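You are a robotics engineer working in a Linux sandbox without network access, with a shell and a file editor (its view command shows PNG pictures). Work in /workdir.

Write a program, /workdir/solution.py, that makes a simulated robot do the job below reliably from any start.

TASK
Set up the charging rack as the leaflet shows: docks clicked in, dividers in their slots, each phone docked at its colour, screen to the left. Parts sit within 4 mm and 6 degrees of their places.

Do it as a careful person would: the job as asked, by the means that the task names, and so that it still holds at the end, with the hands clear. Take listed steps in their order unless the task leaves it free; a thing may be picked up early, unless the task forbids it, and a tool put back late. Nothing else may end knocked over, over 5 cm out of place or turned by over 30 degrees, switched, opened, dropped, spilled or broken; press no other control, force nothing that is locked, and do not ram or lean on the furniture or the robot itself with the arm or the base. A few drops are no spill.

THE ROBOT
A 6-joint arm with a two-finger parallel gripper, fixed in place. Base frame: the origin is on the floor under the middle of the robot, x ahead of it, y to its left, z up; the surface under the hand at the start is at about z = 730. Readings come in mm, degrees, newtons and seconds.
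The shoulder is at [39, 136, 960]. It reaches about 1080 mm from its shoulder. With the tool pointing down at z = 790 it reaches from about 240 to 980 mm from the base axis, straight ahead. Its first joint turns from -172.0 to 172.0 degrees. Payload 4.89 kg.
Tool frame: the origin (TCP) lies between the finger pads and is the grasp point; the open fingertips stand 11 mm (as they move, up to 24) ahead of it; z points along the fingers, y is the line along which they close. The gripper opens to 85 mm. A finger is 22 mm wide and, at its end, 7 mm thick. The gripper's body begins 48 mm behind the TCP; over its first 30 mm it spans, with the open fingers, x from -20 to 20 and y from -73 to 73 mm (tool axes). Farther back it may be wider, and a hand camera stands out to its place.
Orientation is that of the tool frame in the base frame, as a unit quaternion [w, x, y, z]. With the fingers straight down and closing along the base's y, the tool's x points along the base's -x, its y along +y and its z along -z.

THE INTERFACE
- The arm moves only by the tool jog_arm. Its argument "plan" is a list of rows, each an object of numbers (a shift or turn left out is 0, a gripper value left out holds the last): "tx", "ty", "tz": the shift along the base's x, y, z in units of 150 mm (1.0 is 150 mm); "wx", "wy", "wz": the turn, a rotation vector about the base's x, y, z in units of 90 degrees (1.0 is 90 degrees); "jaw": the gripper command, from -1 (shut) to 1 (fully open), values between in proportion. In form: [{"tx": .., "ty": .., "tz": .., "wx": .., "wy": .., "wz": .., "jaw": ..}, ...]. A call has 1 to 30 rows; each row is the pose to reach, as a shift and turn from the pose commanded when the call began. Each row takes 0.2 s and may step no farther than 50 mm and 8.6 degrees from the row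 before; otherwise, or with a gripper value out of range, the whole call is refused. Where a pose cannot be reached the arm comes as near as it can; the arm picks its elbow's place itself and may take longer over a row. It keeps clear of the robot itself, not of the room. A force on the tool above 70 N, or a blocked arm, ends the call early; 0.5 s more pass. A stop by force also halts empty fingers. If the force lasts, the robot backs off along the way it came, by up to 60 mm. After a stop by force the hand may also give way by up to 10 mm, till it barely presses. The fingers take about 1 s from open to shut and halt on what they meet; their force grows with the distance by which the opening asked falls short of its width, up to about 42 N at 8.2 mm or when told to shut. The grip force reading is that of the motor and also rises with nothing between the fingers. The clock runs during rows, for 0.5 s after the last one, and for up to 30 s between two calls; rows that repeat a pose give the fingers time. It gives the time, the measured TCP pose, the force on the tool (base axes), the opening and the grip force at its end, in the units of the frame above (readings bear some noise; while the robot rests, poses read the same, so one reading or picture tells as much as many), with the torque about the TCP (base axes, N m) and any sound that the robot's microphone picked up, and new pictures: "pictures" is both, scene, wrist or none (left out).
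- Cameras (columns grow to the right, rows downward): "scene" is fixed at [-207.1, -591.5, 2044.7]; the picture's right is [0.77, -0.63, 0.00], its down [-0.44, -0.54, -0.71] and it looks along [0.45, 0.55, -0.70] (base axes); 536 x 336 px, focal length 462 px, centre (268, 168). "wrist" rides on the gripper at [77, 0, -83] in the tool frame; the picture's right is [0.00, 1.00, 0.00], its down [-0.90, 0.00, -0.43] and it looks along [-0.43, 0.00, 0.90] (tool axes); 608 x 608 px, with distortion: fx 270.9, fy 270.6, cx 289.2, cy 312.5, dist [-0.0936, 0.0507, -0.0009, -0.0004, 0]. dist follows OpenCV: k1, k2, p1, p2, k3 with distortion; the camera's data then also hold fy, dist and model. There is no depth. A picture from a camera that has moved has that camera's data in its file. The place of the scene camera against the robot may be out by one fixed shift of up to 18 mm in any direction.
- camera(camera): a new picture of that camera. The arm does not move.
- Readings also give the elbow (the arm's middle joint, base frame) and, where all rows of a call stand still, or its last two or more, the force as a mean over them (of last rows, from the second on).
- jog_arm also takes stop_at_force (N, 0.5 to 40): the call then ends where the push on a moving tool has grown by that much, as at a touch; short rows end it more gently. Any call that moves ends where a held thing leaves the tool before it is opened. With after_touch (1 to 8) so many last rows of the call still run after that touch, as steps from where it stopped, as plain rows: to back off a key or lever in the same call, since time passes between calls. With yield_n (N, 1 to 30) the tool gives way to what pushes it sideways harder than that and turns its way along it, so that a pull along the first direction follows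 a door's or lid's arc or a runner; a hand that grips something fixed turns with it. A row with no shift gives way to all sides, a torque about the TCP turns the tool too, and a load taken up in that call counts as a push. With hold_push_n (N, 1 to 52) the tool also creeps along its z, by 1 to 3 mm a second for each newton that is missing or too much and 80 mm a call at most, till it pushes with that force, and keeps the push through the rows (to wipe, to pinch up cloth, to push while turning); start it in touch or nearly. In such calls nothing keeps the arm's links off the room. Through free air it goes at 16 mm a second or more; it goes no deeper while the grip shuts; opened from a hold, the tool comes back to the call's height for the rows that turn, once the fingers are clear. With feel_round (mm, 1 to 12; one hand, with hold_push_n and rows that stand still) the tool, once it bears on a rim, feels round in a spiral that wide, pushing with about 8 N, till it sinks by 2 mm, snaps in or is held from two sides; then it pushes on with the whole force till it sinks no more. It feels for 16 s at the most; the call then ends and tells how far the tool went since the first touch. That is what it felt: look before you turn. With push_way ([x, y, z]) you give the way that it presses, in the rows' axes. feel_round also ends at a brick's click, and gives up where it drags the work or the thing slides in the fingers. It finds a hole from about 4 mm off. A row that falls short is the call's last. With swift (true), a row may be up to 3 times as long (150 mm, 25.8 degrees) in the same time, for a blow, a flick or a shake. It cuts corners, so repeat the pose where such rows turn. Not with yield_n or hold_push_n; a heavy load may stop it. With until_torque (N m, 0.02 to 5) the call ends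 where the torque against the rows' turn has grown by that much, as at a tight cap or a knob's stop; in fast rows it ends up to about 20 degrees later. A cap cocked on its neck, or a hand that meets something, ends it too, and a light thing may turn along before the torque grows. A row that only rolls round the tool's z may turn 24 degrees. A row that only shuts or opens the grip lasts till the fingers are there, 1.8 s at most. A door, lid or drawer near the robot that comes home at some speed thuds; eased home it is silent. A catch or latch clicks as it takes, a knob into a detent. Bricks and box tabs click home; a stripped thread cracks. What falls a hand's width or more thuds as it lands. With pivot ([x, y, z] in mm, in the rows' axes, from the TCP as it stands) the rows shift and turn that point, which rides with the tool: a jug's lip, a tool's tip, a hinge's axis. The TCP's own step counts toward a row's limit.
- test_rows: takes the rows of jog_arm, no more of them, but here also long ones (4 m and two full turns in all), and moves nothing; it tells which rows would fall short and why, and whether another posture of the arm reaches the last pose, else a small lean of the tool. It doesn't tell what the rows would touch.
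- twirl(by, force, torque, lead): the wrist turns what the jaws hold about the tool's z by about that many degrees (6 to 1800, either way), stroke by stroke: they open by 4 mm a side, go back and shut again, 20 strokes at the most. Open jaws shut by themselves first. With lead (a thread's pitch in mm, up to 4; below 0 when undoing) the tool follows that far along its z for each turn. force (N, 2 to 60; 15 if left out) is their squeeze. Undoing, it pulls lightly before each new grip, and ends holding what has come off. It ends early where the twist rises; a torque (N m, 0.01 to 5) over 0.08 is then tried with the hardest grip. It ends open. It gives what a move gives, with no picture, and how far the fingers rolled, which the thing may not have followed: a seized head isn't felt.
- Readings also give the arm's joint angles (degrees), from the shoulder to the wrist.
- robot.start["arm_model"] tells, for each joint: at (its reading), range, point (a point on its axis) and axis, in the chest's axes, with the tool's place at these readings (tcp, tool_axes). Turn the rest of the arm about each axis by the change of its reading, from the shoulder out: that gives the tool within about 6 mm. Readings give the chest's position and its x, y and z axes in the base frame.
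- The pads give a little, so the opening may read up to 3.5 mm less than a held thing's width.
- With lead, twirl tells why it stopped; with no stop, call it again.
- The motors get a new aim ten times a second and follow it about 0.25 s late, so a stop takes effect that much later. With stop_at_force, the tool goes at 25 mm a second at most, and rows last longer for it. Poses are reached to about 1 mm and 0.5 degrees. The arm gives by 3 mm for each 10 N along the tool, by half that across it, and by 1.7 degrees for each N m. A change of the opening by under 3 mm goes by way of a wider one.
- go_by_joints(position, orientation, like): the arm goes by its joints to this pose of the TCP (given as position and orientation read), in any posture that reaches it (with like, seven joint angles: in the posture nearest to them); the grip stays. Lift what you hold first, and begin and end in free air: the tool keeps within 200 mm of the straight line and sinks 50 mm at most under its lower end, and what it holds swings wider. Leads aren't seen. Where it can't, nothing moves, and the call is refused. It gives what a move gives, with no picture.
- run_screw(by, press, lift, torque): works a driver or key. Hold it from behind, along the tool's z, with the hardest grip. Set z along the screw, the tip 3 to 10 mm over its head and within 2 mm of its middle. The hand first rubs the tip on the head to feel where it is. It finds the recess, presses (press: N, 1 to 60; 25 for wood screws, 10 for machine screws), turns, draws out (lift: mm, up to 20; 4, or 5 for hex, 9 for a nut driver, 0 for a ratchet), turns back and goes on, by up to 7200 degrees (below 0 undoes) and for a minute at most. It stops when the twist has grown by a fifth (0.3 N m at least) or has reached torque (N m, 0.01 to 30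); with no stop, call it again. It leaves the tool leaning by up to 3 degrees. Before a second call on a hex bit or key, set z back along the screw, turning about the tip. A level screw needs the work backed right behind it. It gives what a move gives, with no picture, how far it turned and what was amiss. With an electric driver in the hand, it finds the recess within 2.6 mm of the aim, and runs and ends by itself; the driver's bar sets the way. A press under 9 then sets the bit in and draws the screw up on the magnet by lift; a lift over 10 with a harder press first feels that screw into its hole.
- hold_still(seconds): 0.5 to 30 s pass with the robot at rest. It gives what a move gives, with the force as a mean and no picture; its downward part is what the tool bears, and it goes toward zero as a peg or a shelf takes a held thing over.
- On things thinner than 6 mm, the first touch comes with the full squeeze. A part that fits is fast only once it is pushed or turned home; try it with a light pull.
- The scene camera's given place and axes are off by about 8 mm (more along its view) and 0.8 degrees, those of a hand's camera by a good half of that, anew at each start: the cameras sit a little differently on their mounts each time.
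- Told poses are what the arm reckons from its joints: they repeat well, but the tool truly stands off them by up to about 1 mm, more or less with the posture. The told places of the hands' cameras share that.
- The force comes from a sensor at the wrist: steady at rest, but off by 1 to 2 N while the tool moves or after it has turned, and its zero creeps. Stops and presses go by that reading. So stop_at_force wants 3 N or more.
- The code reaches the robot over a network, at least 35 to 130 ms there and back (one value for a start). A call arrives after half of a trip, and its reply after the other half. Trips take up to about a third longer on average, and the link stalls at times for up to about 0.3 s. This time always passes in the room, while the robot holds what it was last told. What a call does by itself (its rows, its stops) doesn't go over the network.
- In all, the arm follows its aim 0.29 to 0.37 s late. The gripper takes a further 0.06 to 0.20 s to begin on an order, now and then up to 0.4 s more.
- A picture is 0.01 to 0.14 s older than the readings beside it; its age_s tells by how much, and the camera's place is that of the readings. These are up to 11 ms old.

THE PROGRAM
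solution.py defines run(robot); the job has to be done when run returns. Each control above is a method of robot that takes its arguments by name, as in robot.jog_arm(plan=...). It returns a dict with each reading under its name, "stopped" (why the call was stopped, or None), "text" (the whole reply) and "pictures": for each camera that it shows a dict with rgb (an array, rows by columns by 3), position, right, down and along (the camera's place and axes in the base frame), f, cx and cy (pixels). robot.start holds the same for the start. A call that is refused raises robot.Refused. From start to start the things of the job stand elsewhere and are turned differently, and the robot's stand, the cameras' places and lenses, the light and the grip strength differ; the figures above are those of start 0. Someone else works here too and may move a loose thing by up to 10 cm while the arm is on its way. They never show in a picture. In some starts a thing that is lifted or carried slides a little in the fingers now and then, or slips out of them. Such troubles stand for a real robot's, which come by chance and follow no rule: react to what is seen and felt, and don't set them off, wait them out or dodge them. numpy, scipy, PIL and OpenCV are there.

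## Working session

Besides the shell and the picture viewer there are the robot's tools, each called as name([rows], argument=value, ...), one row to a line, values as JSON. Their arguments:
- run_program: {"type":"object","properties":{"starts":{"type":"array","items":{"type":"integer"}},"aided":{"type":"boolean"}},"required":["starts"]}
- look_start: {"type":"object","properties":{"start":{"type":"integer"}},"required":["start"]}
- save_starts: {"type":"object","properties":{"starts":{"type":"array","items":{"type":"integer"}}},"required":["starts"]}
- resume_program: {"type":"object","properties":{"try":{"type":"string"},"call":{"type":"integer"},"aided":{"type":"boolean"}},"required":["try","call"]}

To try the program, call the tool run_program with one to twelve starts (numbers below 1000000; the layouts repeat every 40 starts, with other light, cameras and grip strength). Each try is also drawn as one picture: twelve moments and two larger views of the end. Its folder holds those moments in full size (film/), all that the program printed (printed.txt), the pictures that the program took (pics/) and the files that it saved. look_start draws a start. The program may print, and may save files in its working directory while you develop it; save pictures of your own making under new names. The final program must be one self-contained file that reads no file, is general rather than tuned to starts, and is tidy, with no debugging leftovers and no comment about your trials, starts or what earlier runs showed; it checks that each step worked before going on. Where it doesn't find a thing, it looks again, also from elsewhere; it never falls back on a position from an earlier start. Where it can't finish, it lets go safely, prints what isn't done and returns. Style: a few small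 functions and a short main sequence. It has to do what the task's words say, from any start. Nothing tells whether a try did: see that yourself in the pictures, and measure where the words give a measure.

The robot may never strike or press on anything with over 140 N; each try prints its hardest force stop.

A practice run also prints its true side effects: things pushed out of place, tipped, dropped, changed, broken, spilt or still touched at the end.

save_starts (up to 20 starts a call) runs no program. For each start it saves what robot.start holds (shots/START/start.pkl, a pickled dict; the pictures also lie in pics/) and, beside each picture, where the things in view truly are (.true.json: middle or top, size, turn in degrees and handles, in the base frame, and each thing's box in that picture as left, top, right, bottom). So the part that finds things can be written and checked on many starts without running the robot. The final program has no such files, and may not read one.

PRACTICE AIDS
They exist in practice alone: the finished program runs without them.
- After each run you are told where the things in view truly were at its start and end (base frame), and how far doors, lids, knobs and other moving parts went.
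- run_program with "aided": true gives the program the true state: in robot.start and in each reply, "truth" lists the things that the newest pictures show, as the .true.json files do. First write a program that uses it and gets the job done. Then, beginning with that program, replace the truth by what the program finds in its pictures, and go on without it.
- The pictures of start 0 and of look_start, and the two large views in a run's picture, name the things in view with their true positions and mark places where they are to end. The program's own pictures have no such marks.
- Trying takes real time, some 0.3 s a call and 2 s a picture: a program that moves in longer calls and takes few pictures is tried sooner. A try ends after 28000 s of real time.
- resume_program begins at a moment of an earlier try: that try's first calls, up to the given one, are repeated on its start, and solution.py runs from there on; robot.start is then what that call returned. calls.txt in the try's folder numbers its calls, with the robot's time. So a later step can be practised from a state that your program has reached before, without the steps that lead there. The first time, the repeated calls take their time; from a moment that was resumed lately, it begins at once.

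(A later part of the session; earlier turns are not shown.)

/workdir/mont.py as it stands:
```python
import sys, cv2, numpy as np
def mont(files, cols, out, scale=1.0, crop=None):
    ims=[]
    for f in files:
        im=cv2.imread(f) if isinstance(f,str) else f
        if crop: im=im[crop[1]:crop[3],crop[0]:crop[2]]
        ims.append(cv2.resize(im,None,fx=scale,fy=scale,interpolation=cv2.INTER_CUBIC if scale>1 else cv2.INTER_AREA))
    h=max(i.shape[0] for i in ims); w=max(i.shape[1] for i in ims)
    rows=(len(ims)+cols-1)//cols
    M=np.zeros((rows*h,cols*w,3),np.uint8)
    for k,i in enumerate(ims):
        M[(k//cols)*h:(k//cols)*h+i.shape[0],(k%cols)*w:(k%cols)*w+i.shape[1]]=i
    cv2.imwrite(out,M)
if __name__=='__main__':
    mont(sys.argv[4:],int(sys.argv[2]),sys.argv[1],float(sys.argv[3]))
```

run_program(starts=[0], aided=true)

```text
start 0: the program ran to its end; ended at 39 s after 16 calls; force stops 0; side effects: none; picture: runs/005_start0/film.png
truly, at the start (base frame, mm): black divider middle [496.0, 24.0, 766.0], turned -4.0 degrees; black divider middle [528.0, 21.0, 766.0], turned -4.0 degrees; black divider middle [560.0, 19.0, 766.0], turned -4.0 degrees; black divider middle [592.0, 17.0, 766.0], turned -4.0 degrees; black divider middle [624.0, 14.0, 766.0], turned -4.0 degrees; black divider middle [656.0, 12.0, 766.0], turned -4.0 degrees; black divider middle [688.0, 10.0, 766.0], turned -4.0 degrees; small red phone middle [612.0, 573.0, 796.0], turned -3.0 degrees; small blue phone middle [486.0, 580.0, 796.0], turned -3.0 degrees; small green phone middle [696.0, 569.0, 796.0], turned -3.0 degrees; small yellow phone middle [528.0, 578.0, 796.0], turned -3.0 degrees; small white phone middle [654.0, 571.0, 796.0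], turned -3.0 degrees; small purple phone middle [570.0, 576.0, 796.0], turned -3.0 degrees; white dock middle [611.0, 490.0, 747.0], turned -75.0 degrees; white dock middle [713.0, 348.0, 756.0], turned -89.0 degrees; white dock middle [714.0, 298.0, 756.0], turned -89.0 degrees
truly, at the end (base frame, mm): black divider middle [496.0, 24.0, 766.0], turned -4.0 degrees; black divider middle [528.0, 21.0, 766.0], turned -4.0 degrees; black divider middle [560.0, 19.0, 766.0], turned -4.0 degrees; black divider middle [592.0, 17.0, 766.0], turned -4.0 degrees; black divider middle [624.0, 14.0, 766.0], turned -4.0 degrees; black divider middle [656.0, 12.0, 766.0], turned -4.0 degrees; black divider middle [688.0, 10.0, 766.0], turned -4.0 degrees; small green phone middle [696.0, 569.0, 796.0], turned -3.0 degrees; small white phone middle [654.0, 571.0, 796.0], turned -3.0 degrees; white dock middle [713.0, 348.0, 756.0], turned -89.0 degrees; white dock middle [714.0, 298.0, 756.0], turned -89.0 degrees; white dock middle [714.0, 105.0, 747.0], turned -113.0 degrees; wooden divider holder middle [592.0, 17.0, 739.0], turned -4.0 degrees; stage clip middle [583.0, -156.0, 737.0], turned -90.0 degrees; stage clip middle [535.0, -156.0, 737.0], turned -90.0 degrees; spot lamp middle [661.0, -180.0, 781.0], turned 0.0 degrees
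ze': [4.0, 70.0, 62.0], 'yaw': -4.0, 'tilt': 0, 'foot_top_z': [735.0, 797.0]}, {'name': 'black divider', 'centre': [624.0, 14.0, 766.0], 'size': [4.0, 70.0, 62.0], 'yaw': -4.0, 'tilt': 0, 'foot_top_z': [735.0, 797.0]}, {'name': 'black divider', 'centre': [656.0, 12.0, 766.0], 'size': [4.0, 70.0, 62.0], 'yaw': -4.0, 'tilt': 0, 'foot_top_z': [735.0, 797.0]}, {'name': 'black divider', 'centre': [688.0, 10.0, 766.0], 'size': [4.0, 70.0, 62.0], 'yaw': -4.0, 'tilt': 0, 'foot_top_z': [735.0, 797.0]}, {'name': 'small red phone', 'centre': [612.0, 573.0, 796.0], 'size': [9.0, 58.0, 122.0], 'yaw': -3.0, 'tilt': 0, 'foot_top_z': [735.0, 857.0]}, {'name': 'small blue phone', 'centre': [486.0, 580.0, 796.0], 'size': [9.0, 58.0, 122.0], 'yaw': -3.0, 'tilt': 0, 'foot_top_z': [735.0, 857.0]}, {'name': 'small yellow phone', 'centre': [528.0, 578.0, 796.0], 'size': [9.0, 58.0, 122.0], 'yaw': -3.0, 'tilt': 0, 'foot_top_z': [735.0, 857.0]}, {'name': 'small white phone', 'centre': [654.0, 571.0, 796.0], 'size': [9.0, 58.0, 122.0], 'yaw': -3.0, 'tilt': 0, 'foot_top_z': [735.0, 857.0]}, {'name': 'small purple phone', 'centre': [570.0, 576.0, 796.0], 'size': [9.0, 58.0, 122.0], 'yaw': -3.0, 'tilt': 0, 'foot_top_z': [735.0, 857.0]}, {'name': 'white dock', 'centre': [713.0, 348.0, 756.0], 'size': [18.0, 66.0, 34.0], 'yaw': -89.0, 'tilt': 0, 'foot_top_z': [739.0, 773.0]}, {'name': 'white dock', 'centre': [714.0, 298.0, 756.0], 'size': [18.0, 66.0, 34.0], 'yaw': -89.0, 'tilt': 0, 'foot_top_z': [739.0, 773.0]}, {'name': 'white dock', 'centre': [715.0, 248.0, 756.0], 'size': [18.0, 66.0, 34.0], 'yaw': -89.0, 'tilt': 0, 'foot_top_z': [739.0, 773.0]}, {'name': 'white dock', 'centre': [715.0, 198.0, 756.0], 'size': [18.0, 66.0, 34.0], 'yaw': -89.0, 'tilt': 0, 'foot_top_z': [739.0, 773.0]}], 'pictures':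 {}}
{'name': 'white dock', 'centre': [611.0, 490.0, 747.0], 'size': [18.0, 66.0, 34.0], 'yaw': -75.0, 'tilt': 0, 'foot_top_z': [730.0, 764.0]}
{'name': 'white dock', 'centre': [713.0, 348.0, 756.0], 'size': [18.0, 66.0, 34.0], 'yaw': -89.0, 'tilt': 0, 'foot_top_z': [739.0, 773.0]}
{'name': 'white dock', 'centre': [714.0, 298.0, 756.0], 'size': [18.0, 66.0, 34.0], 'yaw': -89.0, 'tilt': 0, 'foot_top_z': [739.0, 773.0]}
{'name': 'white dock', 'centre': [715.0, 248.0, 756.0], 'size': [18.0, 66.0, 34.0], 'yaw': -89.0, 'tilt': 0, 'foot_top_z': [739.0, 773.0]}
{'name': 'white dock', 'centre': [715.0, 198.0, 756.0], 'size': [18.0, 66.0, 34.0], 'yaw': -89.0, 'tilt': 0, 'foot_top_z': [739.0, 773.0]}
```

```bash
cd /workdir; ls runs/005_start0 runs/005_start0/pics | tr '\n' ' '; head -c 700 runs/005_start0/printed.txt; echo; python3 -c "
import cv2,pickle,glob
from mont import mont
L=pickle.load(open(glob.glob('runs/005_start0/**/log.pkl',recursive=True)[0],'rb'))
for l in L: print([t['name'].split()[-2][0]+t['name'].split()[-1][:3] for t in l['truth']])
mont([L[k]['pictures']['wrist']['rgb'][:450,:,::-1] for k in (7,8,9,11,13,14)],3,'tmp/a.png',1.0)
"
```

```text
runs/005_start0: calls.txt film film.png log.pkl pics printed.txt solution.py  runs/005_start0/pics: 000_scene.json 000_scene.png 000_wrist.json 000_wrist.png 001_wrist.json 001_wrist.png 002_wrist.json 002_wrist.png 003_wrist.json 003_wrist.png 005_wrist.json 005_wrist.png 006_wrist.json 006_wrist.png 008_wrist.json 008_wrist.png 009_wrist.json 009_wrist.png 011_wrist.json 011_wrist.png 012_wrist.json 012_wrist.png 013_wrist.json 013_wrist.png 015_wrist.json 015_wrist.png 016_wrist.json 016_wrist.png 017_wrist.json 017_wrist.png 019_wrist.json 019_wrist.png 020_wrist.json 020_wrist.png /workdir/runs/005_start0 ['.link',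 'solution.py', 'printed.txt', 'pics']
{'stopped': None, 'text': 'would fall short: row 1 (row 1: joint 3 at its end (1 is at the shoulder); short by 122.0 mm and 0.0 degrees; no clear posture reaches the last pose from here)', 'would fall short': 'row 1 (row 1: joint 3 at its end (1 is at the shoulder); short by 122.0 mm and 0.0 degrees; no clear posture reaches the last pose from here)', 'truth': [{'name': 'black divider', 'centre': [496.0, 24.0, 766.0], 'size': [4.0, 70.0, 62.0], 'yaw': -4.0, 'tilt': 0, 'foot_top_z': [735.0, 797.0]}, {'name': 'black divider', 'centre': [528.0, 21.0, 766.0], 'size': [4.0, 70.0, 62.0], 'yaw': -4.0, 'tilt': 0, 'foot_top_z': 
['bdiv', 'bdiv', 'bdiv', 'bdiv', 'bdiv', 'bdiv', 'bdiv', 'rpho', 'bpho', 'gpho', 'ypho', 'wpho', 'ppho', 'wdoc', 'wdoc', 'wdoc']
['bdiv', 'bdiv', 'bdiv', 'bdiv', 'bdiv', 'bdiv', 'bdiv', 'rpho', 'bpho', 'gpho', 'ypho', 'wpho', 'ppho', 'wdoc', 'wdoc', 'wdoc']
['bdiv', 'bdiv', 'bdiv', 'bdiv', 'bdiv', 'bdiv', 'bdiv', 'rpho', 'bpho', 'gpho', 'ypho', 'wpho', 'ppho', 'wdoc', 'wdoc', 'wdoc']
['bdiv', 'bdiv', 'bdiv', 'bdiv', 'bdiv', 'bdiv', 'bdiv', 'rpho', 'bpho', 'gpho', 'ypho', 'wpho', 'ppho', 'wdoc', 'wdoc', 'wdoc']
['bdiv', 'bdiv', 'bdiv', 'bdiv', 'bdiv', 'bdiv', 'bdiv', 'rpho', 'bpho', 'ypho', 'wpho', 'ppho', 'wdoc', 'wdoc', 'wdoc', 'wdoc']
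['bdiv', 'bdiv', 'bdiv', 'bdiv', 'bdiv', 'bdiv', 'bdiv', 'rpho', 'bpho', 'gpho', 'ypho', 'wpho', 'ppho', 'wdoc', 'wdoc', 'wdoc']
['bdiv', 'bdiv', 'bdiv', 'bdiv', 'bdiv', 'bdiv', 'bdiv', 'rpho', 'bpho', 'gpho', 'ypho', 'wpho', 'ppho', 'wdoc', 'wdoc', 'wdoc']
['bdiv', 'bdiv', 'bdiv', 'bdiv', 'bdiv', 'bdiv', 'bdiv', 'rpho', 'bpho', 'gpho', 'ypho', 'wpho', 'ppho', 'wdoc', 'wdoc', 'wdoc']
['bdiv', 'bdiv', 'bdiv', 'bdiv', 'bdiv', 'bdiv', 'bdiv', 'rpho', 'bpho', 'gpho', 'ypho', 'wpho', 'ppho', 'wdoc', 'wdoc', 'wdoc']
['bdiv', 'bdiv', 'bdiv', 'bdiv', 'bdiv', 'bdiv', 'bdiv', 'rpho', 'bpho', 'gpho', 'ypho', 'wpho', 'ppho', 'wdoc', 'wdoc', 'wdoc']
['bdiv', 'bdiv', 'bdiv', 'bdiv', 'bdiv', 'bdiv', 'bdiv', 'rpho', 'bpho', 'gpho', 'ypho', 'wpho', 'ppho', 'wdoc', 'wdoc', 'wdoc']
['bdiv', 'bdiv', 'bdiv', 'bdiv', 'bdiv', 'bdiv', 'bdiv', 'rpho', 'bpho', 'gpho', 'ypho', 'wpho', 'ppho', 'wdoc', 'wdoc', 'wdoc']
['bdiv', 'bdiv', 'bdiv', 'bdiv', 'bdiv', 'bdiv', 'bdiv', 'rpho', 'bpho', 'gpho', 'ypho', 'wpho', 'ppho', 'wdoc', 'wdoc', 'wdoc']
['bdiv', 'bdiv', 'bdiv', 'bdiv', 'bdiv', 'bdiv', 'bdiv', 'rpho', 'bpho', 'ypho', 'wpho', 'ppho', 'wdoc', 'wdoc', 'wdoc', 'wdoc']
['bdiv', 'bdiv', 'bdiv', 'bdiv', 'bdiv', 'bdiv', 'bdiv', 'rpho', 'bpho', 'ypho', 'wpho', 'ppho', 'wdoc', 'wdoc', 'wdoc', 'wdoc']
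```

View /workdir/tmp/a.png

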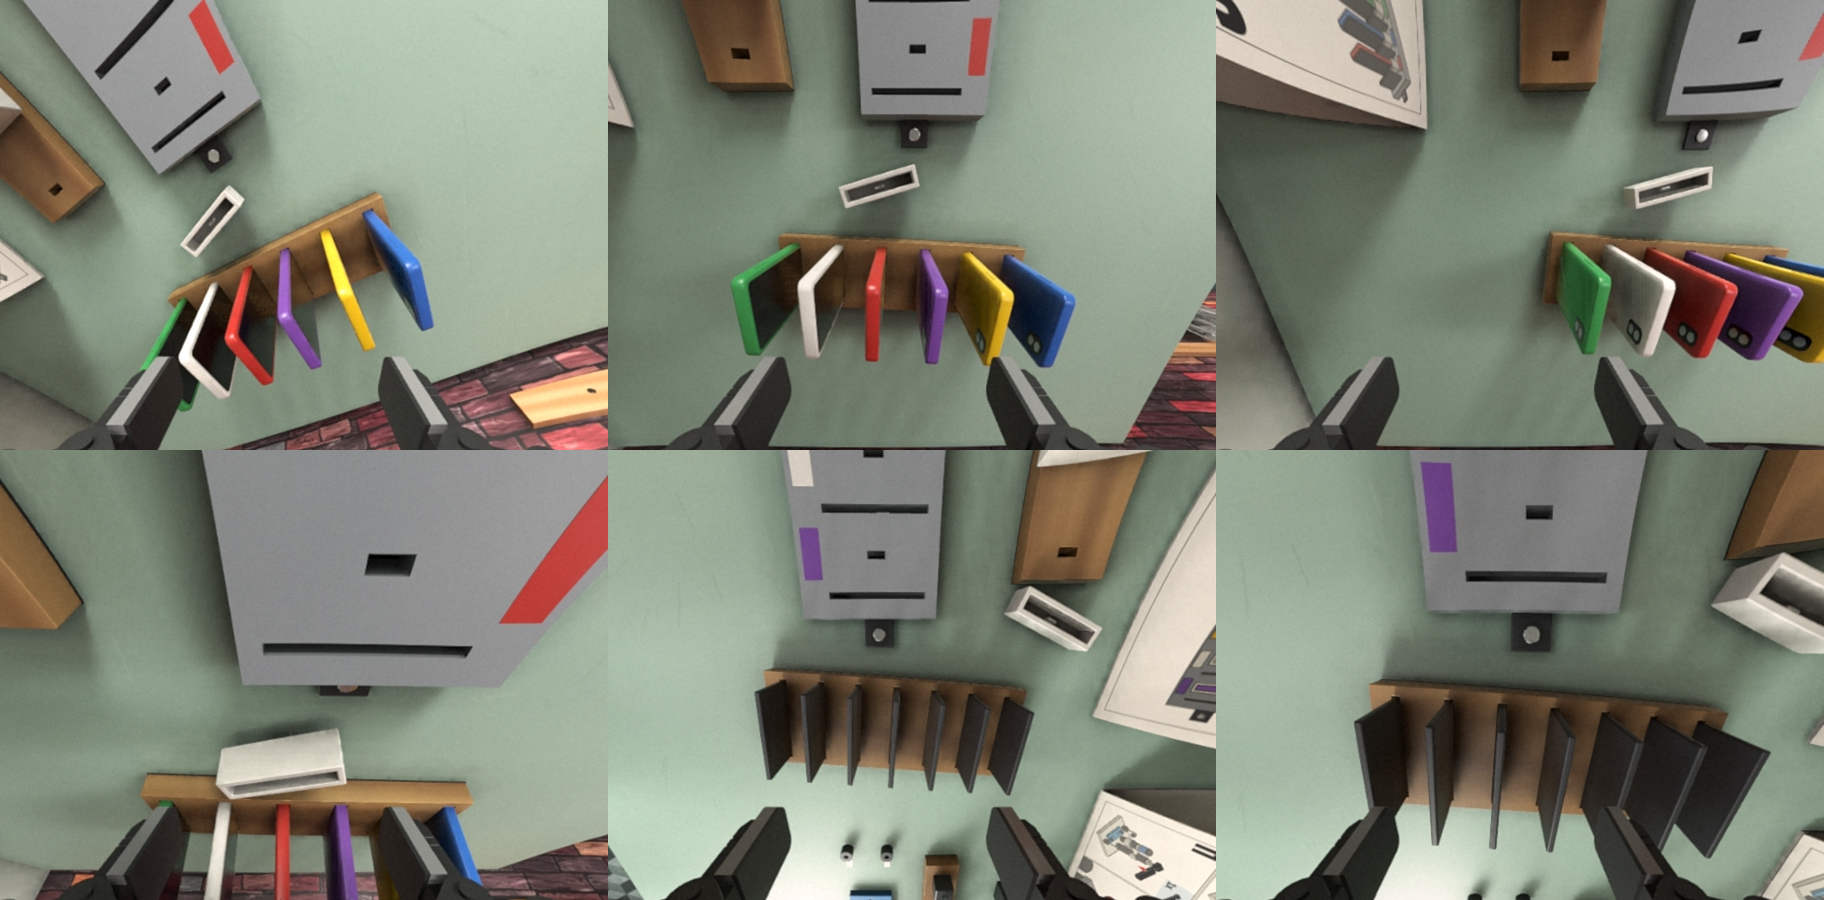

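```bash
cd /workdir; cat > geo0.py <<'E'
import numpy as np, cv2, pickle
from scipy.spatial.transform import Rotation as Rot
from scipy.optimize import least_squares
from scipy import ndimage as ndi
class View:
    def __init__(s,pic):
        s.rgb=pic['rgb']; s.C=np.array(pic['position'],float)
        R=np.array([pic['right'],pic['down'],pic['along']],float); u,_,vt=np.linalg.svd(R); s.R=u@vt
        s.f=np.array([pic['f'],pic.get('fy',pic['f'])]); s.c=np.array([pic['cx'],pic['cy']]); s.d=np.array(pic.get('dist',np.zeros(5)),float)
    def proj(s,P,m=np.zeros(10)):
        Q=(P-s.C)@s.R.T
        Q=(Q-m[:3])@Rot.from_rotvec(m[3:6]).as_matrix()
        x,y=Q[...,0]/Q[...,2],Q[...,1]/Q[...,2]
        k1,k2,p1,p2,k3=s.d; r=x*x+y*y; g=1+(k1+m[7])*r+k2*r*r+k3*r**3
        return np.stack([x*g+2*p1*x*y+p2*(r+2*x*x), y*g+p1*(r+2*y*y)+2*p2*x*y],-1)*s.f*(1+m[6])+s.c+m[8:10]
def ortho(v,x0,x1,y0,y1,z,res,m=np.zeros(10)):
    X,Y=np.meshgrid(np.arange(x1,x0,-res),np.arange(y1,y0,-res),indexing='ij')
    uv=v.proj(np.stack([X,Y,np.full_like(X,z)],-1),m).astype(np.float32)
    return cv2.remap(v.rgb,uv[...,0],uv[...,1],cv2.INTER_CUBIC)
E
python3 -c "
from geo0 import *
from mont import mont
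L=pickle.load(open('runs/005_start0/log.pkl','rb'))
V=[View(l['pictures']['wrist']) for l in L]
mont([ortho(V[k],520,660,100,460,754,0.5)[...,::-1] for k in (0,2,3,4)],2,'tmp/a.png',1.0)
"
```

```text
(no output)
```

View /workdir/tmp/a.png

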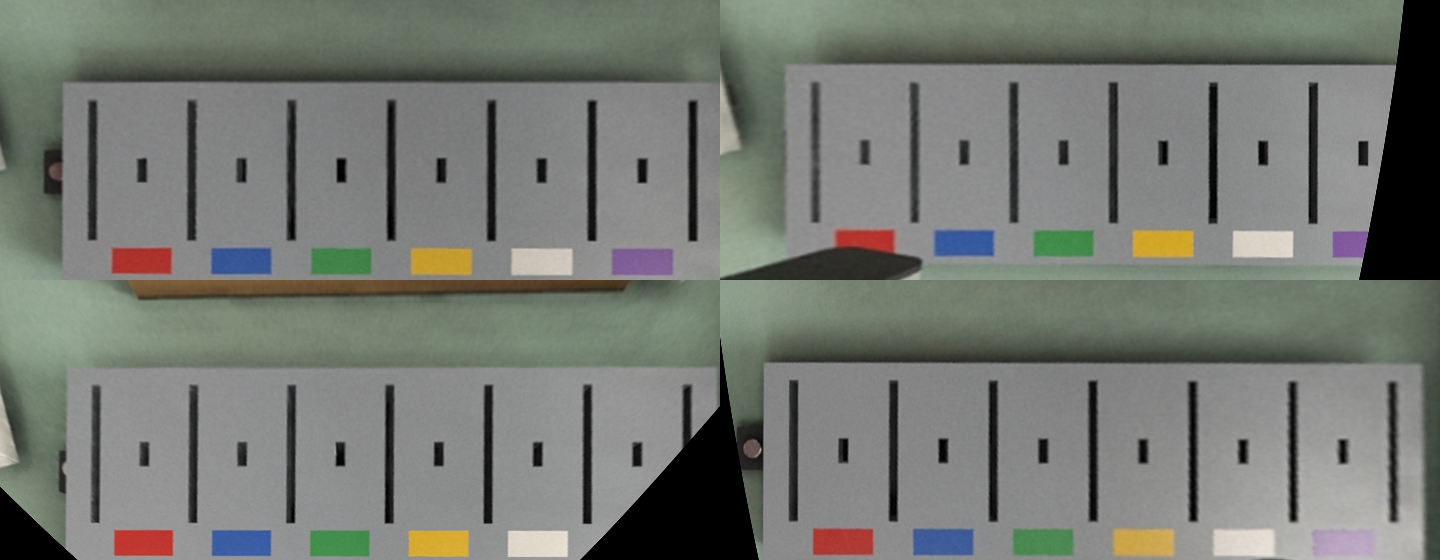

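```bash
cd /workdir; cat > ba0.py <<'E'
from geo0 import *
L=pickle.load(open('runs/005_start0/log.pkl','rb'))
V=[View(l['pictures']['wrist']) for l in L]
def rect(cx,cy,lx,ly,nx,ny):
    P=[];N=[]
    for s in (-1,1):
        for t in np.linspace(-1,1,nx)*(lx/2-2) if nx>1 else [0]: P.append([cx+t,cy+s*ly/2,0]);N.append([0,s,0])
        for t in np.linspace(-1,1,ny)*(ly/2-2) if ny>1 else [0]: P.append([cx+s*lx/2,cy+t,0]);N.append([s,0,0])
    return P,N
def model(g):
    pitch,sw,sl,tw,tl,lw,lh,lx,W,Ln,ox,tx=g
    P=[];N=[];K=[]
    for k in range(7):
        p,n=rect(0,(k-3)*pitch,sl,sw,8,1);P+=p;N+=n;K+=[0]*len(p)
    for k in range(6):
        p,n=rect(tx,(k-2.5)*pitch,tl,tw,3,1);P+=p;N+=n;K+=[0]*len(p)
        p,n=rect(lx,(k-2.5)*pitch,lh,lw,2,4);P+=p;N+=n;K+=[1]*len(p)
    p,n=rect(ox,0,W,Ln,5,12);P+=p;N+=n;K+=[2]*len(p)
    return np.array(P,float),np.array(N,float),np.array(K)
def world(P,x): return P@Rot.from_euler('z',x[3]).as_matrix().T+x[:3]
def search(v,P,N,K,m,rng):
    uv=v.proj(P,m); T=np.cross(N,[0,0,1]); t=v.proj(P+T*.5,m)-uv; t/=np.linalg.norm(t,axis=1)[:,None]
    n=np.stack([t[:,1],-t[:,0]],1); n*=np.sign(((v.proj(P+N*.5,m)-uv)*n).sum(1))[:,None]
    s=np.arange(-rng,rng+.01,.25)
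    pts=uv[:,None,None]+n[:,None,None]*s[None,:,None,None]+t[:,None,None]*np.array([-1,0,1.])[None,None,:,None]
    im=v.rgb.astype(np.float32)
    pr=np.stack([ndi.map_coordinates(im[...,c],[pts[...,1],pts[...,0]],order=1).mean(2) for c in range(3)],-1)
    g=ndi.gaussian_filter1d(pr,3,axis=1,order=1,mode='nearest')*4
    sc=np.where((K==0)[:,None],g.mean(2),np.linalg.norm(g,axis=2)/1.73)
    i=np.clip(sc.argmax(1),1,len(s)-2); r=np.arange(len(P))
    a,b,c=sc[r,i-1],sc[r,i],sc[r,i+1]
    off=s[i]+.25*np.clip(.5*(a-c)/np.minimum(a-2*b+c,-1e-6),-1,1)
    Q=(P-v.C)@v.R.T
    ok=(b>6)&(uv[:,0]>8)&(uv[:,0]<600)&(uv[:,1]>8)&((uv[:,1]<345)|((uv[:,1]<490)&(abs(uv[:,0]-290)<85)))&(Q[:,2]>20)&(abs(off)<rng-.5)&(np.hypot(Q[:,0],Q[:,1])<1.7*Q[:,2])
    return ok,uv+n*off[:,None],n
# initial per-view offsets by ortho template match
g0=np.array([50,4.4,70.4,5,12.4,30,13,-45.5,98,330,-5.5,0.])
use=[0,1,2,3,4,5,6,7,8,12,13,14]
def init(v,m):
    o=ortho(v,480,700,60,500,754,1.0,m).astype(np.float32).mean(2)
    P,N,K=model(g0); best=None
    gy,gx=np.gradient(ndi.gaussian_filter(o,1))
    sel=K==0
    for dx in range(-14,15):
        for dy in range(-14,15):
            Q=P[sel]+[577+dx,264+dy,0]
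            i=np.round(700-Q[:,0]).astype(int); j=np.round(500-Q[:,1]).astype(int)
            sc=np.clip(-gy[i,j]*N[sel,0]-gx[i,j]*N[sel,1],-10,10).sum()
            if best is None or sc>best[0]: best=(sc,dx,dy)
    return np.array([577+best[1],264+best[2],754,0.])
x=np.array([577,264,754,0.]); m=np.zeros(10); g=g0.copy()
for it,(rng,free,us) in enumerate([(4,6,use[:6]),(4,6,use[:6]),(3,6,use),(2.5,6,use),(2,6,use),(2,7,use),(2,10,use)]):
    P,N,K=model(g); obs=[]
    for k in us:
        xx=init(V[k],m) if it==0 else x
        ok,uv,n=search(V[k],world(P,xx),N@Rot.from_euler('z',xx[3]).as_matrix().T,K,m,rng); obs.append((k,ok,uv,n))
    def un(p):
        mm=np.zeros(10); mm[:free]=p[4:4+free]
        return p[:4],mm,(p[4+free:] if it>1 else g)
    def res(p,split=False):
        x,mm,gg=un(p); P=world(model(gg)[0],x)
        r=[((V[k].proj(P[ok],mm)-uv[ok])*n[ok]).sum(1) for k,ok,uv,n in obs]
        return r if split else np.concatenate(r)
    r=least_squares(res,np.r_[x,m[:free],g if it>1 else []],loss='soft_l1',f_scale=.3,x_scale='jac')
    x,m,g=un(r.x)
    np.set_printoptions(precision=2,suppress=True,linewidth=150)
    print(x[:3],np.degrees(x[3]),m[:3],np.degrees(m[3:6]),m[6:8]*100,m[8:],'\n  ',g,'\n  ',np.array([np.median(abs(q)) for q in res(r.x,1)]))
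E
python3 ba0.py
```

```text
[580.23 269.31 750.89] 0.07378705593568156 [3.04 2.47 4.62] [-0.22  0.44  0.02] [0. 0.] [0. 0.] 
   [ 50.    4.4  70.4   5.   12.4  30.   13.  -45.5  98.  330.   -5.5   0. ] 
   [0.17 0.19 0.15 0.2  0.21 0.18]
[580.23 269.32 751.04] 0.050381304385901125 [3.04 2.73 4.52] [-0.17  0.44  0.05] [0. 0.] [0. 0.] 
   [ 50.    4.4  70.4   5.   12.4  30.   13.  -45.5  98.  330.   -5.5   0. ] 
   [0.16 0.18 0.15 0.18 0.21 0.17]
[580.13 269.42 751.14] -0.07082443660399555 [3.22 2.77 4.57] [-0.17  0.39  0.15] [0. 0.] [0. 0.] 
   [ 49.96   4.25  70.21   4.62  12.06  30.    12.99 -45.43  99.78 329.98  -5.86   0.01] 
   [0.1  0.13 0.12 0.25 0.13 0.11 0.1  0.13 0.13 0.09 0.23 0.3 ]
[580.13 269.42 751.15] -0.07475832176159317 [3.22 2.76 4.56] [-0.17  0.39  0.15] [0. 0.] [0. 0.] 
   [ 49.96   4.25  70.21   4.61  12.06  30.    13.   -45.43  99.94 330.    -5.93   0.01] 
   [0.1  0.13 0.12 0.25 0.13 0.11 0.11 0.12 0.12 0.09 0.2  0.31]
[580.13 269.42 751.15] -0.07433063736764128 [3.22 2.76 4.56] [-0.17  0.39  0.15] [0. 0.] [0. 0.] 
   [ 49.96   4.25  70.21   4.61  12.06  30.    13.   -45.43  99.93 329.98  -5.93   0.01] 
   [0.09 0.13 0.12 0.25 0.13 0.1  0.11 0.12 0.13 0.09 0.2  0.29]
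[580.14 269.43 751.09] -0.07715549725529963 [3.24 2.74 4.42] [-0.17  0.38  0.15] [0.11 0.  ] [0. 0.] 
   [ 49.96   4.25  70.22   4.61  12.06  30.01  13.   -45.44  99.94 329.99  -5.94   0.01] 
   [0.1  0.13 0.13 0.25 0.12 0.12 0.11 0.11 0.11 0.09 0.18 0.33]
[580.14 269.42 751.06] -0.08243168266083654 [3.06 2.6  4.61] [-0.14  0.35  0.15] [0.04 0.02] [-0.43 -0.35] 
   [ 49.96   4.25  70.23   4.61  12.06  30.01  13.01 -45.44  99.95 329.99  -5.94   0.01] 
   [0.11 0.16 0.11 0.21 0.12 0.11 0.1  0.12 0.1  0.09 0.16 0.31]
```

```bash
cd /workdir; cat > exp_head.py <<'E'
import numpy as np, pickle, os
from scipy.spatial.transform import Rotation as Rot
DOWN = np.array([[-1,0,0],[0,1,0],[0,0,-1.]])
LOG=[]
np.set_printoptions(precision=1,suppress=True,linewidth=160)
class Arm:
    def __init__(s, robot):
        s.r=robot; s.take(robot.start,'start')
    def take(s,l,tag):
        s.last=l; s.p=np.array(l['position'],float)
        q=l['orientation']; s.R=Rot.from_quat([q[1],q[2],q[3],q[0]]).as_matrix()
        LOG.append(l)
        skip=('time','position','orientation','ft_force','mean force','torque','finger_gap','grasp_force','joint','elbow','chest','pictures')
        ex=[x for x in l['text'].split('\n') if not x.startswith(skip)]
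        e=Rot.from_matrix(s.R@DOWN.T).as_euler('ZYX',degrees=True)
        print(len(LOG)-1,tag,l['time'],s.p,e,'F',l['ft_force'],'T',l['torque'],'gap',l['finger_gap'],l['grasp_force'],ex or '')
    def go(s,p,R=None,pic='none',gap=None,step=40,hold=2,tag='',**kw):
        R=s.R if R is None else R
        d=np.array(p,float)-s.p; w=Rot.from_matrix(R@s.R.T).as_rotvec(degrees=True)
        n=int(max(np.linalg.norm(d)/step,np.linalg.norm(w)/8))+1
        rows=[]
        for k in range(1,n+1):
            t=k/n
            rows.append(dict(tx=d[0]*t/150,ty=d[1]*t/150,tz=d[2]*t/150,wx=w[0]*t/90,wy=w[1]*t/90,wz=w[2]*t/90))
            if gap is not None: rows[-1]['jaw']=gap/42.5-1
        rows+= [rows[-1]]*hold
        s.take(s.r.jog_arm(plan=rows,pictures=pic,**kw),tag)
    def by(s,dz,tag='by',pic='none',n=1,dx=0,dy=0,**kw):
        s.take(s.r.jog_arm(plan=[dict(tz=dz/150*k/n,tx=dx/150*k/n,ty=dy/150*k/n) for k in range(1,n+1)],pictures=pic,**kw),tag)
    def grip(s,gap,pic='none'):
        s.take(s.r.jog_arm(plan=[dict(jaw=gap/42.5-1)],pictures=pic),'grip')
def ori(yaw=0,pitch=0):
    return Rot.from_euler('z',yaw,degrees=True).as_matrix()@Rot.from_euler('y',-pitch,degrees=True).as_matrix()@DOWN
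E
cat exp_head.py > solution.py; cat >> solution.py <<'E'
def run(robot):
    a=Arm(robot)
    X,Y=580.13,269.42
    a.go([714,298,830],ori(1),gap=36,pic='wrist')
    a.go([714,298,776],ori(1))
    a.grip(0,'wrist')
    a.by(5);a.by(5)
    a.go([714,298,830],ori(1),pic='wrist')
    a.go([X,Y+25,800],ori(0))
    a.go([X,Y+25,792],ori(0),pic='wrist')
    for k in range(9): a.by(-2.5)
    a.by(0,pic='wrist')
    a.by(8);a.by(2);a.by(2)
    a.grip(32)
    a.go([X,Y+25,870],ori(0),pic='wrist')
    # divider
    a.go([592,17,870],ori(-94),gap=18,pic='wrist')
    a.go([592,17,802],ori(-94))
    a.grip(0,'wrist')
    a.by(5);a.by(5);a.by(5)
    a.go([592,17,870],ori(-94),pic='wrist')
    a.go([X,Y,870],ori(0))
    a.go([X,Y,823],ori(0),pic='wrist')
    for k in range(10): a.by(-2.5)
    a.by(0,pic='wrist')
    a.by(4);a.by(2)
    a.grip(18)
    a.go([X,Y,920],ori(0),pic='wrist')
    # phone
    a.go([570,576,920],ori(87),gap=24,pic='wrist')
    a.go([570,576,855],ori(87))
    a.grip(0,'wrist')
    a.by(5);a.by(5);a.by(5)
    a.go([570,576,930],ori(87),pic='wrist')
    a.go([X,Y+25,930],ori(0))
    a.go([X,Y+25,901],ori(0),pic='wrist')
    for k in range(14): a.by(-2.5)
    a.by(0,pic='wrist')
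    a.by(4);a.by(2)
    a.grip(24)
    a.go([X,Y+25,950],ori(0),pic='wrist')
    pickle.dump(LOG,open('log.pkl','wb'))
E
```

```text
(no output)
```

run_program(starts=[0], aided=true)

```text
start 0: the program ran to its end; ended at 93 s after 75 calls; force stops 0; side effects: none; picture: runs/006_start0/film.png
truly, at the start (base frame, mm): black divider middle [496.0, 24.0, 766.0], turned -4.0 degrees; black divider middle [528.0, 21.0, 766.0], turned -4.0 degrees; black divider middle [560.0, 19.0, 766.0], turned -4.0 degrees; black divider middle [592.0, 17.0, 766.0], turned -4.0 degrees; black divider middle [624.0, 14.0, 766.0], turned -4.0 degrees; black divider middle [656.0, 12.0, 766.0], turned -4.0 degrees; black divider middle [688.0, 10.0, 766.0], turned -4.0 degrees; small red phone middle [612.0, 573.0, 796.0], turned -3.0 degrees; small blue phone middle [486.0, 580.0, 796.0], turned -3.0 degrees; small green phone middle [696.0, 569.0, 796.0], turned -3.0 degrees; small yellow phone middle [528.0, 578.0, 796.0], turned -3.0 degrees; small white phone middle [654.0, 571.0, 796.0], turned -3.0 degrees; small purple phone middle [570.0, 576.0, 796.0], turned -3.0 degrees; white dock middle [611.0, 490.0, 747.0], turned -75.0 degrees; white dock middle [713.0, 348.0, 756.0], turned -89.0 degrees; white dock middle [714.0, 298.0, 756.0], turned -89.0 degrees
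truly, at the end (base frame, mm): black divider middle [497.0, 24.0, 766.0], turned -4.0 degrees; black divider middle [529.0, 21.0, 766.0], turned -4.0 degrees; black divider middle [561.0, 19.0, 766.0], turned -4.0 degrees; black divider middle [580.0, 270.0, 770.0], turned 90.0 degrees; black divider middle [625.0, 14.0, 766.0], turned -4.0 degrees; black divider middle [657.0, 12.0, 766.0], turned -4.0 degrees; black divider middle [689.0, 10.0, 766.0], turned -4.0 degrees; small red phone middle [612.0, 573.0, 796.0], turned -3.0 degrees; small blue phone middle [486.0, 580.0, 796.0], turned -3.0 degrees; small green phone middle [696.0, 569.0, 796.0], turned -3.0 degrees; small yellow phone middle [528.0, 578.0, 796.0], turned -3.0 degrees; small white phone middle [654.0, 571.0, 796.0], turned -3.0 degrees; small purple phone middle [580.0, 295.0, 820.0], turned -90.0 degrees; white dock middle [611.0, 490.0, 747.0], turned -75.0 degrees; white dock middle [713.0, 348.0, 756.0], turned -89.0 degrees; white dock middle [580.0, 295.0, 759.0], turned -90.0 degrees
.1, -1.2, -4.3] T [0.23, 0.08, 0.12] gap 8.8 41.8 
52 by 66.5 [570.1 575.9 864.9] [87.1 -0.1  0.2] F [-0.3, -0.7, -4.7] T [0.15, 0.04, 0.11] gap 8.8 41.9 
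53 by 67.4 [570.3 576.1 869.9] [87.1 -0.1  0.2] F [0.4, -1.0, -4.5] T [0.17, 0.15, 0.11] gap 8.8 41.4 
54  68.9 [569.8 576.  929.7] [87.1  0.2 -0.2] F [0.3, -0.8, -4.1] T [0.15, 0.15, 0.12] gap 8.8 41.7 
55  72.2 [580.1 294.4 930. ] [-0.1 -0.5  0.2] F [0.0, 0.5, -0.9] T [-0.1, 0.02, 0.0] gap 8.8 41.8 
56  73.5 [580.2 294.5 901.2] [-0.1  0.2  0.1] F [0.3, 0.2, -0.9] T [-0.05, 0.06, 0.03] gap 8.8 42.0 
57 by 74.4 [580.1 294.6 898.6] [-0.1  0.2  0.1] F [0.3, -0.2, -0.6] T [0.02, 0.06, 0.02] gap 8.8 42.4 
58 by 75.3 [580.  294.7 895.9] [-0.1  0.2  0.1] F [0.3, 0.3, -0.2] T [-0.05, 0.06, 0.04] gap 8.8 42.8 
59 by 76.2 [580.4 294.6 894.1] [-0.1  0.1  0.1] F [0.9, 0.5, 0.4] T [-0.08, 0.03, 0.02] gap 8.8 42.1 
60 by 77.1 [580.6 294.6 890.6] [ 0.  -0.1  0. ] F [1.2, -0.5, -0.1] T [-0.05, -0.13, 0.05] gap 8.8 41.9 
61 by 78.0 [581.1 294.6 888.6] [0. 0. 0.] F [1.1, -0.2, 0.5] T [-0.09, -0.06, 0.03] gap 8.8 41.8 
62 by 78.9 [581.4 294.5 888.4] [0.  0.2 0. ] F [1.0, -0.4, 4.5] T [-0.04, 0.05, 0.04] gap 8.8 42.1 
63 by 79.8 [580.4 294.4 882.9] [-0.  -0.2  0.1] F [2.1, -0.1, -1.0] T [-0.01, -0.14, 0.04] gap 8.8 41.7 
64 by 80.9 [581.  294.3 880.9] [0.  0.  0.1] F [0.9, -0.5, -0.8] T [0.02, -0.08, 0.03] gap 8.8 42.2 
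65 by 81.8 [581.1 294.3 878.6] [-0.1  0.1 -0. ] F [0.2, -0.1, 0.7] T [-0.02, -0.06, 0.03] gap 8.8 41.7 
66 by 82.7 [581.2 294.4 878.6] [-0.1  0.1 -0. ] F [-0.6, -0.4, 5.1] T [-0.04, 0.02, 0.02] gap 8.8 42.0 
67 by 83.6 [580.9 294.2 878.5] [0.  0.  0.1] F [-0.5, -0.2, 11.8] T [-0.02, 0.01, 0.02] gap 8.8 41.6 
68 by 84.5 [581.3 294.3 878.5] [-0.1  0.1  0.1] F [-2.3, -0.2, 16.2] T [-0.14, 0.15, 0.01] gap 8.8 41.5 
69 by 85.4 [581.  294.4 878.5] [0.  0.  0.1] F [-1.0, -0.5, 22.7] T [-0.15, 0.2, 0.02] gap 8.8 41.7 
70 by 86.3 [581.5 294.5 878.5] [0.  0.2 0. ] F [-4.1, -0.9, 27.9] T [-0.2, 0.33, 0.01] gap 8.8 42.3 
71 by 87.2 [581.5 294.5 878.5] [0.  0.2 0. ] F [-4.1, -1.0, 27.9] T [-0.17, 0.28, 0.02] gap 8.8 41.3 
72 by 88.2 [581.2 294.5 878.5] [0.  0.  0.1] F [-1.3, -0.8, 20.4] T [-0.12, 0.13, 0.04] gap 8.8 42.0 
73 by 89.1 [581.3 294.1 878.5] [0.  0.  0.2] F [-1.5, 0.1, 15.8] T [-0.02, 0.05, 0.01] gap 8.8 41.0 
74 grip 91.2 [581.3 294.3 878.6] [0.  0.1 0.1] F [-0.4, 0.3, 0.0] T [-0.06, -0.05, 0.01] gap 24.0 0.0 
75  92.7 [579.  294.8 943.6] [-0.   0.2 -0.2] F [0.0, -0.1, -0.1] T [0.01, 0.0, 0.0] gap 24.0 0.0
```

```bash
cd /workdir; cat runs/006_start0/printed.txt | cut -c1-220
```

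```text
0 start 0.0 [ 510.4  206.1 1039.3] [0.  0.1 0. ] F [0.0, 0.0, 0.0] T [0.0, 0.0, 0.0] gap 85.2 0.0 
1  2.7 [714.  298.3 829.5] [ 1.  -0.1 -0. ] F [0.1, -0.6, 0.1] T [0.08, 0.02, 0.01] gap 36.4 0.1 
2  4.2 [713.8 297.4 776.5] [ 1.  -0.1 -0. ] F [0.4, 0.0, 0.1] T [-0.01, 0.06, 0.01] gap 36.4 0.1 
3 grip 5.7 [713.8 297.3 776.7] [ 1.  -0.1 -0. ] F [0.3, -0.4, 0.7] T [0.02, 0.03, 0.0] gap 18.0 41.7 
4 by 6.6 [714.  297.6 781.3] [ 1.   0.  -0.1] F [0.0, -1.2, -0.4] T [-0.03, 0.08, 0.01] gap 18.0 41.1 
5 by 7.5 [714.  297.8 786.4] [ 1.  -0.1 -0. ] F [0.1, -0.4, -0.5] T [0.06, 0.03, 0.01] gap 18.0 41.6 
6  9.0 [714.3 297.6 830.3] [1.  0.5 0. ] F [0.3, 0.1, -0.2] T [-0.01, 0.04, -0.01] gap 18.0 42.1 
7  10.9 [579.9 295.  799.4] [ 0.  -0.1 -0.2] F [0.5, -0.3, 0.0] T [0.05, 0.09, 0.0] gap 18.0 41.6 
8  12.2 [579.9 293.9 792.2] [-0.  -0.5  0.1] F [0.1, -0.3, 0.1] T [0.05, 0.02, 0.01] gap 18.0 41.2 
9 by 13.2 [579.8 293.7 790.2] [-0.  -0.5  0.1] F [-0.2, -0.1, 0.3] T [0.01, -0.01, 0.01] gap 18.0 41.7 
10 by 14.1 [579.8 294.  787.1] [-0.  -0.5  0.2] F [-0.2, 0.0, 0.6] T [0.0, 0.06, 0.03] gap 18.0 41.4 
11 by 15.0 [579.8 293.9 785.2] [-0.  -0.5  0.1] F [0.0, -0.1, 0.5] T [0.02, 0.03, 0.01] gap 18.0 41.7 
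12 by 15.8 [579.7 293.7 782. ] [-0.  -0.5  0.1] F [0.3, 0.0, 0.2] T [0.0, 0.05, 0.02] gap 18.0 41.7 
13 by 16.8 [579.6 294.  780. ] [-0.  -0.3  0.1] F [0.4, 0.8, -0.4] T [-0.03, 0.08, 0.01] gap 18.0 41.8 ['heard: snap']
14 by 17.7 [579.6 294.1 780. ] [-0.  -0.3  0.1] F [-1.7, -0.6, 7.9] T [0.02, 0.15, 0.0] gap 18.0 41.7 
15 by 18.6 [579.6 294.1 780. ] [-0.  -0.3  0.1] F [-3.0, -0.6, 12.8] T [-0.06, 0.17, 0.01] gap 18.0 42.0 
16 by 19.5 [579.6 294.  780. ] [-0.  -0.3  0.1] F [-4.5, -1.6, 20.0] T [0.0, 0.28, -0.01] gap 18.0 42.3 
17 by 20.4 [579.5 294.  780. ] [-0.  -0.3  0.1] F [-5.8, -2.0, 24.4] T [0.0, 0.27, -0.01] gap 18.0 42.0 
18 by 21.3 [579.5 294.1 780. ] [-0.  -0.5  0.1] F [-5.7, -1.6, 24.7] T [-0.08, 0.3, -0.01] gap 18.0 41.7 
19 by 22.2 [579.5 294.1 780. ] [-0.  -0.5  0.1] F [-1.0, -0.2, 5.7] T [0.0, 0.07, 0.01] gap 18.0 41.8 
20 by 23.1 [579.5 294.  780. ] [-0.  -0.5  0.1] F [0.5, 0.0, 1.2] T [0.0, 0.05, 0.0] gap 18.0 41.9 
21 by 24.0 [579.5 294.1 780. ] [-0.  -0.5  0.1] F [1.1, -0.2, -4.7] T [0.03, 0.01, 0.0] gap 18.0 41.6 
22 grip 25.7 [579.5 294.1 780. ] [-0.  -0.5  0.1] F [0.4, -0.2, 0.6] T [0.03, 0.05, 0.02] gap 31.9 0.0 
23  27.4 [580.5 294.5 871.7] [0.  0.1 0.1] F [0.2, 0.1, -0.4] T [-0.03, 0.04, 0.0] gap 31.9 0.1 
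24  30.9 [592.   16.7 870.2] [-94.    0.2  -0.3] F [-0.2, 1.2, 3.7] T [-0.23, -0.09, -0.11] gap 18.0 0.0 
25  32.4 [591.9  16.9 801.9] [-94.   -0.2   0.3] F [0.1, 1.3, 3.7] T [-0.24, -0.05, -0.11] gap 18.0 0.0 
26 grip 33.9 [591.7  16.9 802. ] [-94.   -0.2   0.2] F [-0.5, 1.3, 4.1] T [-0.22, -0.01, -0.13] gap 4.0 38.0 
27 by 34.9 [592.3  17.8 807.1] [-94.   -0.2   0.3] F [-0.6, 1.1, 3.1] T [-0.24, -0.08, -0.13] gap 4.0 37.8 
28 by 35.8 [592.3  17.8 812.1] [-94.   -0.1   0.2] F [-0.2, 1.7, 3.7] T [-0.27, -0.04, -0.12] gap 4.0 37.6 
29 by 36.6 [592.3  17.7 817.1] [-94.   -0.2   0.3] F [0.1, 1.5, 3.5] T [-0.26, -0.04, -0.11] gap 4.0 37.8 
30  38.1 [592.3  16.4 870. ] [-94.    0.1  -0.1] F [-0.2, 1.3, 3.0] T [-0.25, -0.09, -0.11] gap 4.0 37.1 
31  41.7 [579.5 269.4 870.3] [-0.3  0.1 -0.1] F [-0.3, 0.0, -0.1] T [-0.01, -0.04, 0.02] gap 4.0 38.3 
32  43.2 [579.9 269.4 822.4] [ 0.2 -0.1  0.2] F [0.1, -0.2, 0.3] T [0.03, 0.04, 0.03] gap 4.0 37.2 
33 by 44.1 [579.8 269.4 820.4] [ 0.2 -0.1  0.2] F [0.1, 0.2, 0.8] T [-0.02, 0.03, 0.01] gap 4.0 37.9 
34 by 45.0 [579.7 269.6 818.2] [ 0.2 -0.1  0.2] F [-1.1, -0.2, 2.6] T [-0.01, 0.05, 0.02] gap 4.0 37.3 
35 by 45.9 [579.3 269.3 817.5] [ 0.2 -0.1  0.1] F [-3.5, -0.8, 6.5] T [-0.08, 0.0, -0.02] gap 4.0 37.6 
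36 by 46.8 [579.8 269.3 812.8] [0.2 0.3 0.1] F [-3.7, -0.7, 1.4] T [-0.02, 0.17, 0.01] gap 4.0 37.2 
37 by 47.7 [579.5 269.7 810.7] [0.1 0.2 0. ] F [-3.3, -1.8, 1.7] T [-0.13, 0.08, -0.03] gap 4.0 37.4 
38 by 48.6 [579.4 269.1 807.5] [0.3 0.2 0.2] F [-2.6, 0.4, 1.4] T [-0.08, 0.13, 0.01] gap 4.0 38.2 
39 by 49.5 [579.7 269.5 805.9] [0.2 0.3 0.1] F [-4.7, -0.8, 3.3] T [-0.06, 0.16, -0.01] gap 4.0 37.9 
40 by 50.4 [579.5 269.7 805.7] [0.1 0.  0. ] F [-7.0, -1.6, 9.0] T [-0.08, 0.03, -0.05] gap 4.0 37.4 
41 by 51.3 [579.5 269.6 805.6] [0.2 0.1 0.1] F [-8.7, -1.7, 16.0] T [-0.1, 0.1, -0.03] gap 4.0 37.8 
42 by 52.2 [579.6 269.7 805.6] [0.2 0.1 0.1] F [-9.5, -1.6, 20.8] T [-0.13, 0.2, -0.04] gap 4.0 37.5 
43 by 53.1 [579.6 269.7 805.6] [0.2 0.1 0.1] F [-9.4, -2.0, 21.0] T [-0.08, 0.22, -0.05] gap 4.0 38.1 
44 by 54.0 [579.6 269.6 805.7] [0.2 0.1 0.1] F [-7.6, -1.3, 11.3] T [-0.04, 0.06, -0.04] gap 4.0 38.1 
45 by 55.0 [579.6 269.6 805.8] [0.2 0.1 0.1] F [-5.7, -0.9, 7.1] T [-0.09, 0.14, -0.02] gap 4.0 37.2 
46 grip 56.7 [579.6 269.5 805.9] [0.2 0.2 0.1] F [0.0, 0.3, 0.6] T [-0.04, 0.0, 0.01] gap 18.0 0.0 
47  58.4 [580.7 269.4 917.6] [ 0.2 -0.   0.2] F [0.0, 0.2, -0.2] T [-0.03, 0.0, -0.01] gap 18.0 0.0 
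48  61.7 [569.6 576.  920.5] [86.6 -0.2 -0.3] F [0.2, -1.4, -3.1] T [0.23, 0.1, 0.11] gap 24.0 0.1 
49  63.2 [570.1 576.1 854.5] [87.1  0.2 -0. ] F [0.3, -1.0, -3.1] T [0.18, 0.12, 0.14] gap 24.0 0.1 
50 grip 64.7 [570.2 576.2 854.5] [87.1 -0.2  0.2] F [1.1, -0.9, -2.9] T [0.21, 0.11, 0.13] gap 8.8 41.4 
51 by 65.6 [570.2 576.2 859.2] [87.1 -0.1  0.2] F [-0.1, -1.2, -4.3] T [0.23, 0.08, 0.12] gap 8.8 41.8 
52 by 66.5 [570.1 575.9 864.9] [87.1 -0.1  0.2] F [-0.3, -0.7, -4.7] T [0.15, 0.04, 0.11] gap 8.8 41.9 
53 by 67.4 [570.3 576.1 869.9] [87.1 -0.1  0.2] F [0.4, -1.0, -4.5] T [0.17, 0.15, 0.11] gap 8.8 41.4 
54  68.9 [569.8 576.  929.7] [87.1  0.2 -0.2] F [0.3, -0.8, -4.1] T [0.15, 0.15, 0.12] gap 8.8 41.7 
55  72.2 [580.1 294.4 930. ] [-0.1 -0.5  0.2] F [0.0, 0.5, -0.9] T [-0.1, 0.02, 0.0] gap 8.8 41.8 
56  73.5 [580.2 294.5 901.2] [-0.1  0.2  0.1] F [0.3, 0.2, -0.9] T [-0.05, 0.06, 0.03] gap 8.8 42.0 
57 by 74.4 [580.1 294.6 898.6] [-0.1  0.2  0.1] F [0.3, -0.2, -0.6] T [0.02, 0.06, 0.02] gap 8.8 42.4 
58 by 75.3 [580.  294.7 895.9] [-0.1  0.2  0.1] F [0.3, 0.3, -0.2] T [-0.05, 0.06, 0.04] gap 8.8 42.8 
59 by 76.2 [580.4 294.6 894.1] [-0.1  0.1  0.1] F [0.9, 0.5, 0.4] T [-0.08, 0.03, 0.02] gap 8.8 42.1 
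60 by 77.1 [580.6 294.6 890.6] [ 0.  -0.1  0. ] F [1.2, -0.5, -0.1] T [-0.05, -0.13, 0.05] gap 8.8 41.9 
61 by 78.0 [581.1 294.6 888.6] [0. 0. 0.] F [1.1, -0.2, 0.5] T [-0.09, -0.06, 0.03] gap 8.8 41.8 
62 by 78.9 [581.4 294.5 888.4] [0.  0.2 0. ] F [1.0, -0.4, 4.5] T [-0.04, 0.05, 0.04] gap 8.8 42.1 
63 by 79.8 [580.4 294.4 882.9] [-0.  -0.2  0.1] F [2.1, -0.1, -1.0] T [-0.01, -0.14, 0.04] gap 8.8 41.7 
64 by 80.9 [581.  294.3 880.9] [0.  0.  0.1] F [0.9, -0.5, -0.8] T [0.02, -0.08, 0.03] gap 8.8 42.2 
65 by 81.8 [581.1 294.3 878.6] [-0.1  0.1 -0. ] F [0.2, -0.1, 0.7] T [-0.02, -0.06, 0.03] gap 8.8 41.7 
66 by 82.7 [581.2 294.4 878.6] [-0.1  0.1 -0. ] F [-0.6, -0.4, 5.1] T [-0.04, 0.02, 0.02] gap 8.8 42.0 
67 by 83.6 [580.9 294.2 878.5] [0.  0.  0.1] F [-0.5, -0.2, 11.8] T [-0.02, 0.01, 0.02] gap 8.8 41.6 
68 by 84.5 [581.3 294.3 878.5] [-0.1  0.1  0.1] F [-2.3, -0.2, 16.2] T [-0.14, 0.15, 0.01] gap 8.8 41.5 
69 by 85.4 [581.  294.4 878.5] [0.  0.  0.1] F [-1.0, -0.5, 22.7] T [-0.15, 0.2, 0.02] gap 8.8 41.7 
70 by 86.3 [581.5 294.5 878.5] [0.  0.2 0. ] F [-4.1, -0.9, 27.9] T [-0.2, 0.33, 0.01] gap 8.8 42.3 
71 by 87.2 [581.5 294.5 878.5] [0.  0.2 0. ] F [-4.1, -1.0, 27.9] T [-0.17, 0.28, 0.02] gap 8.8 41.3 
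72 by 88.2 [581.2 294.5 878.5] [0.  0.  0.1] F [-1.3, -0.8, 20.4] T [-0.12, 0.13, 0.04] gap 8.8 42.0 
73 by 89.1 [581.3 294.1 878.5] [0.  0.  0.2] F [-1.5, 0.1, 15.8] T [-0.02, 0.05, 0.01] gap 8.8 41.0 
74 grip 91.2 [581.3 294.3 878.6] [0.  0.1 0.1] F [-0.4, 0.3, 0.0] T [-0.06, -0.05, 0.01] gap 24.0 0.0 
75  92.7 [579.  294.8 943.6] [-0.   0.2 -0.2] F [0.0, -0.1, -0.1] T [0.01, 0.0, 0.0] gap 24.0 0.0 
```

```bash
cd /workdir; python3 -c "
import cv2,pickle,glob
from mont import mont
L=pickle.load(open('runs/006_start0/log.pkl','rb'))
mont([L[k]['pictures']['wrist']['rgb'][80:540,110:470,::-1] for k in (1,6,8,23,24,30,32,47,48,54,56,75)],4,'tmp/a.png',1.1)
"
```

```text
(no output)
```

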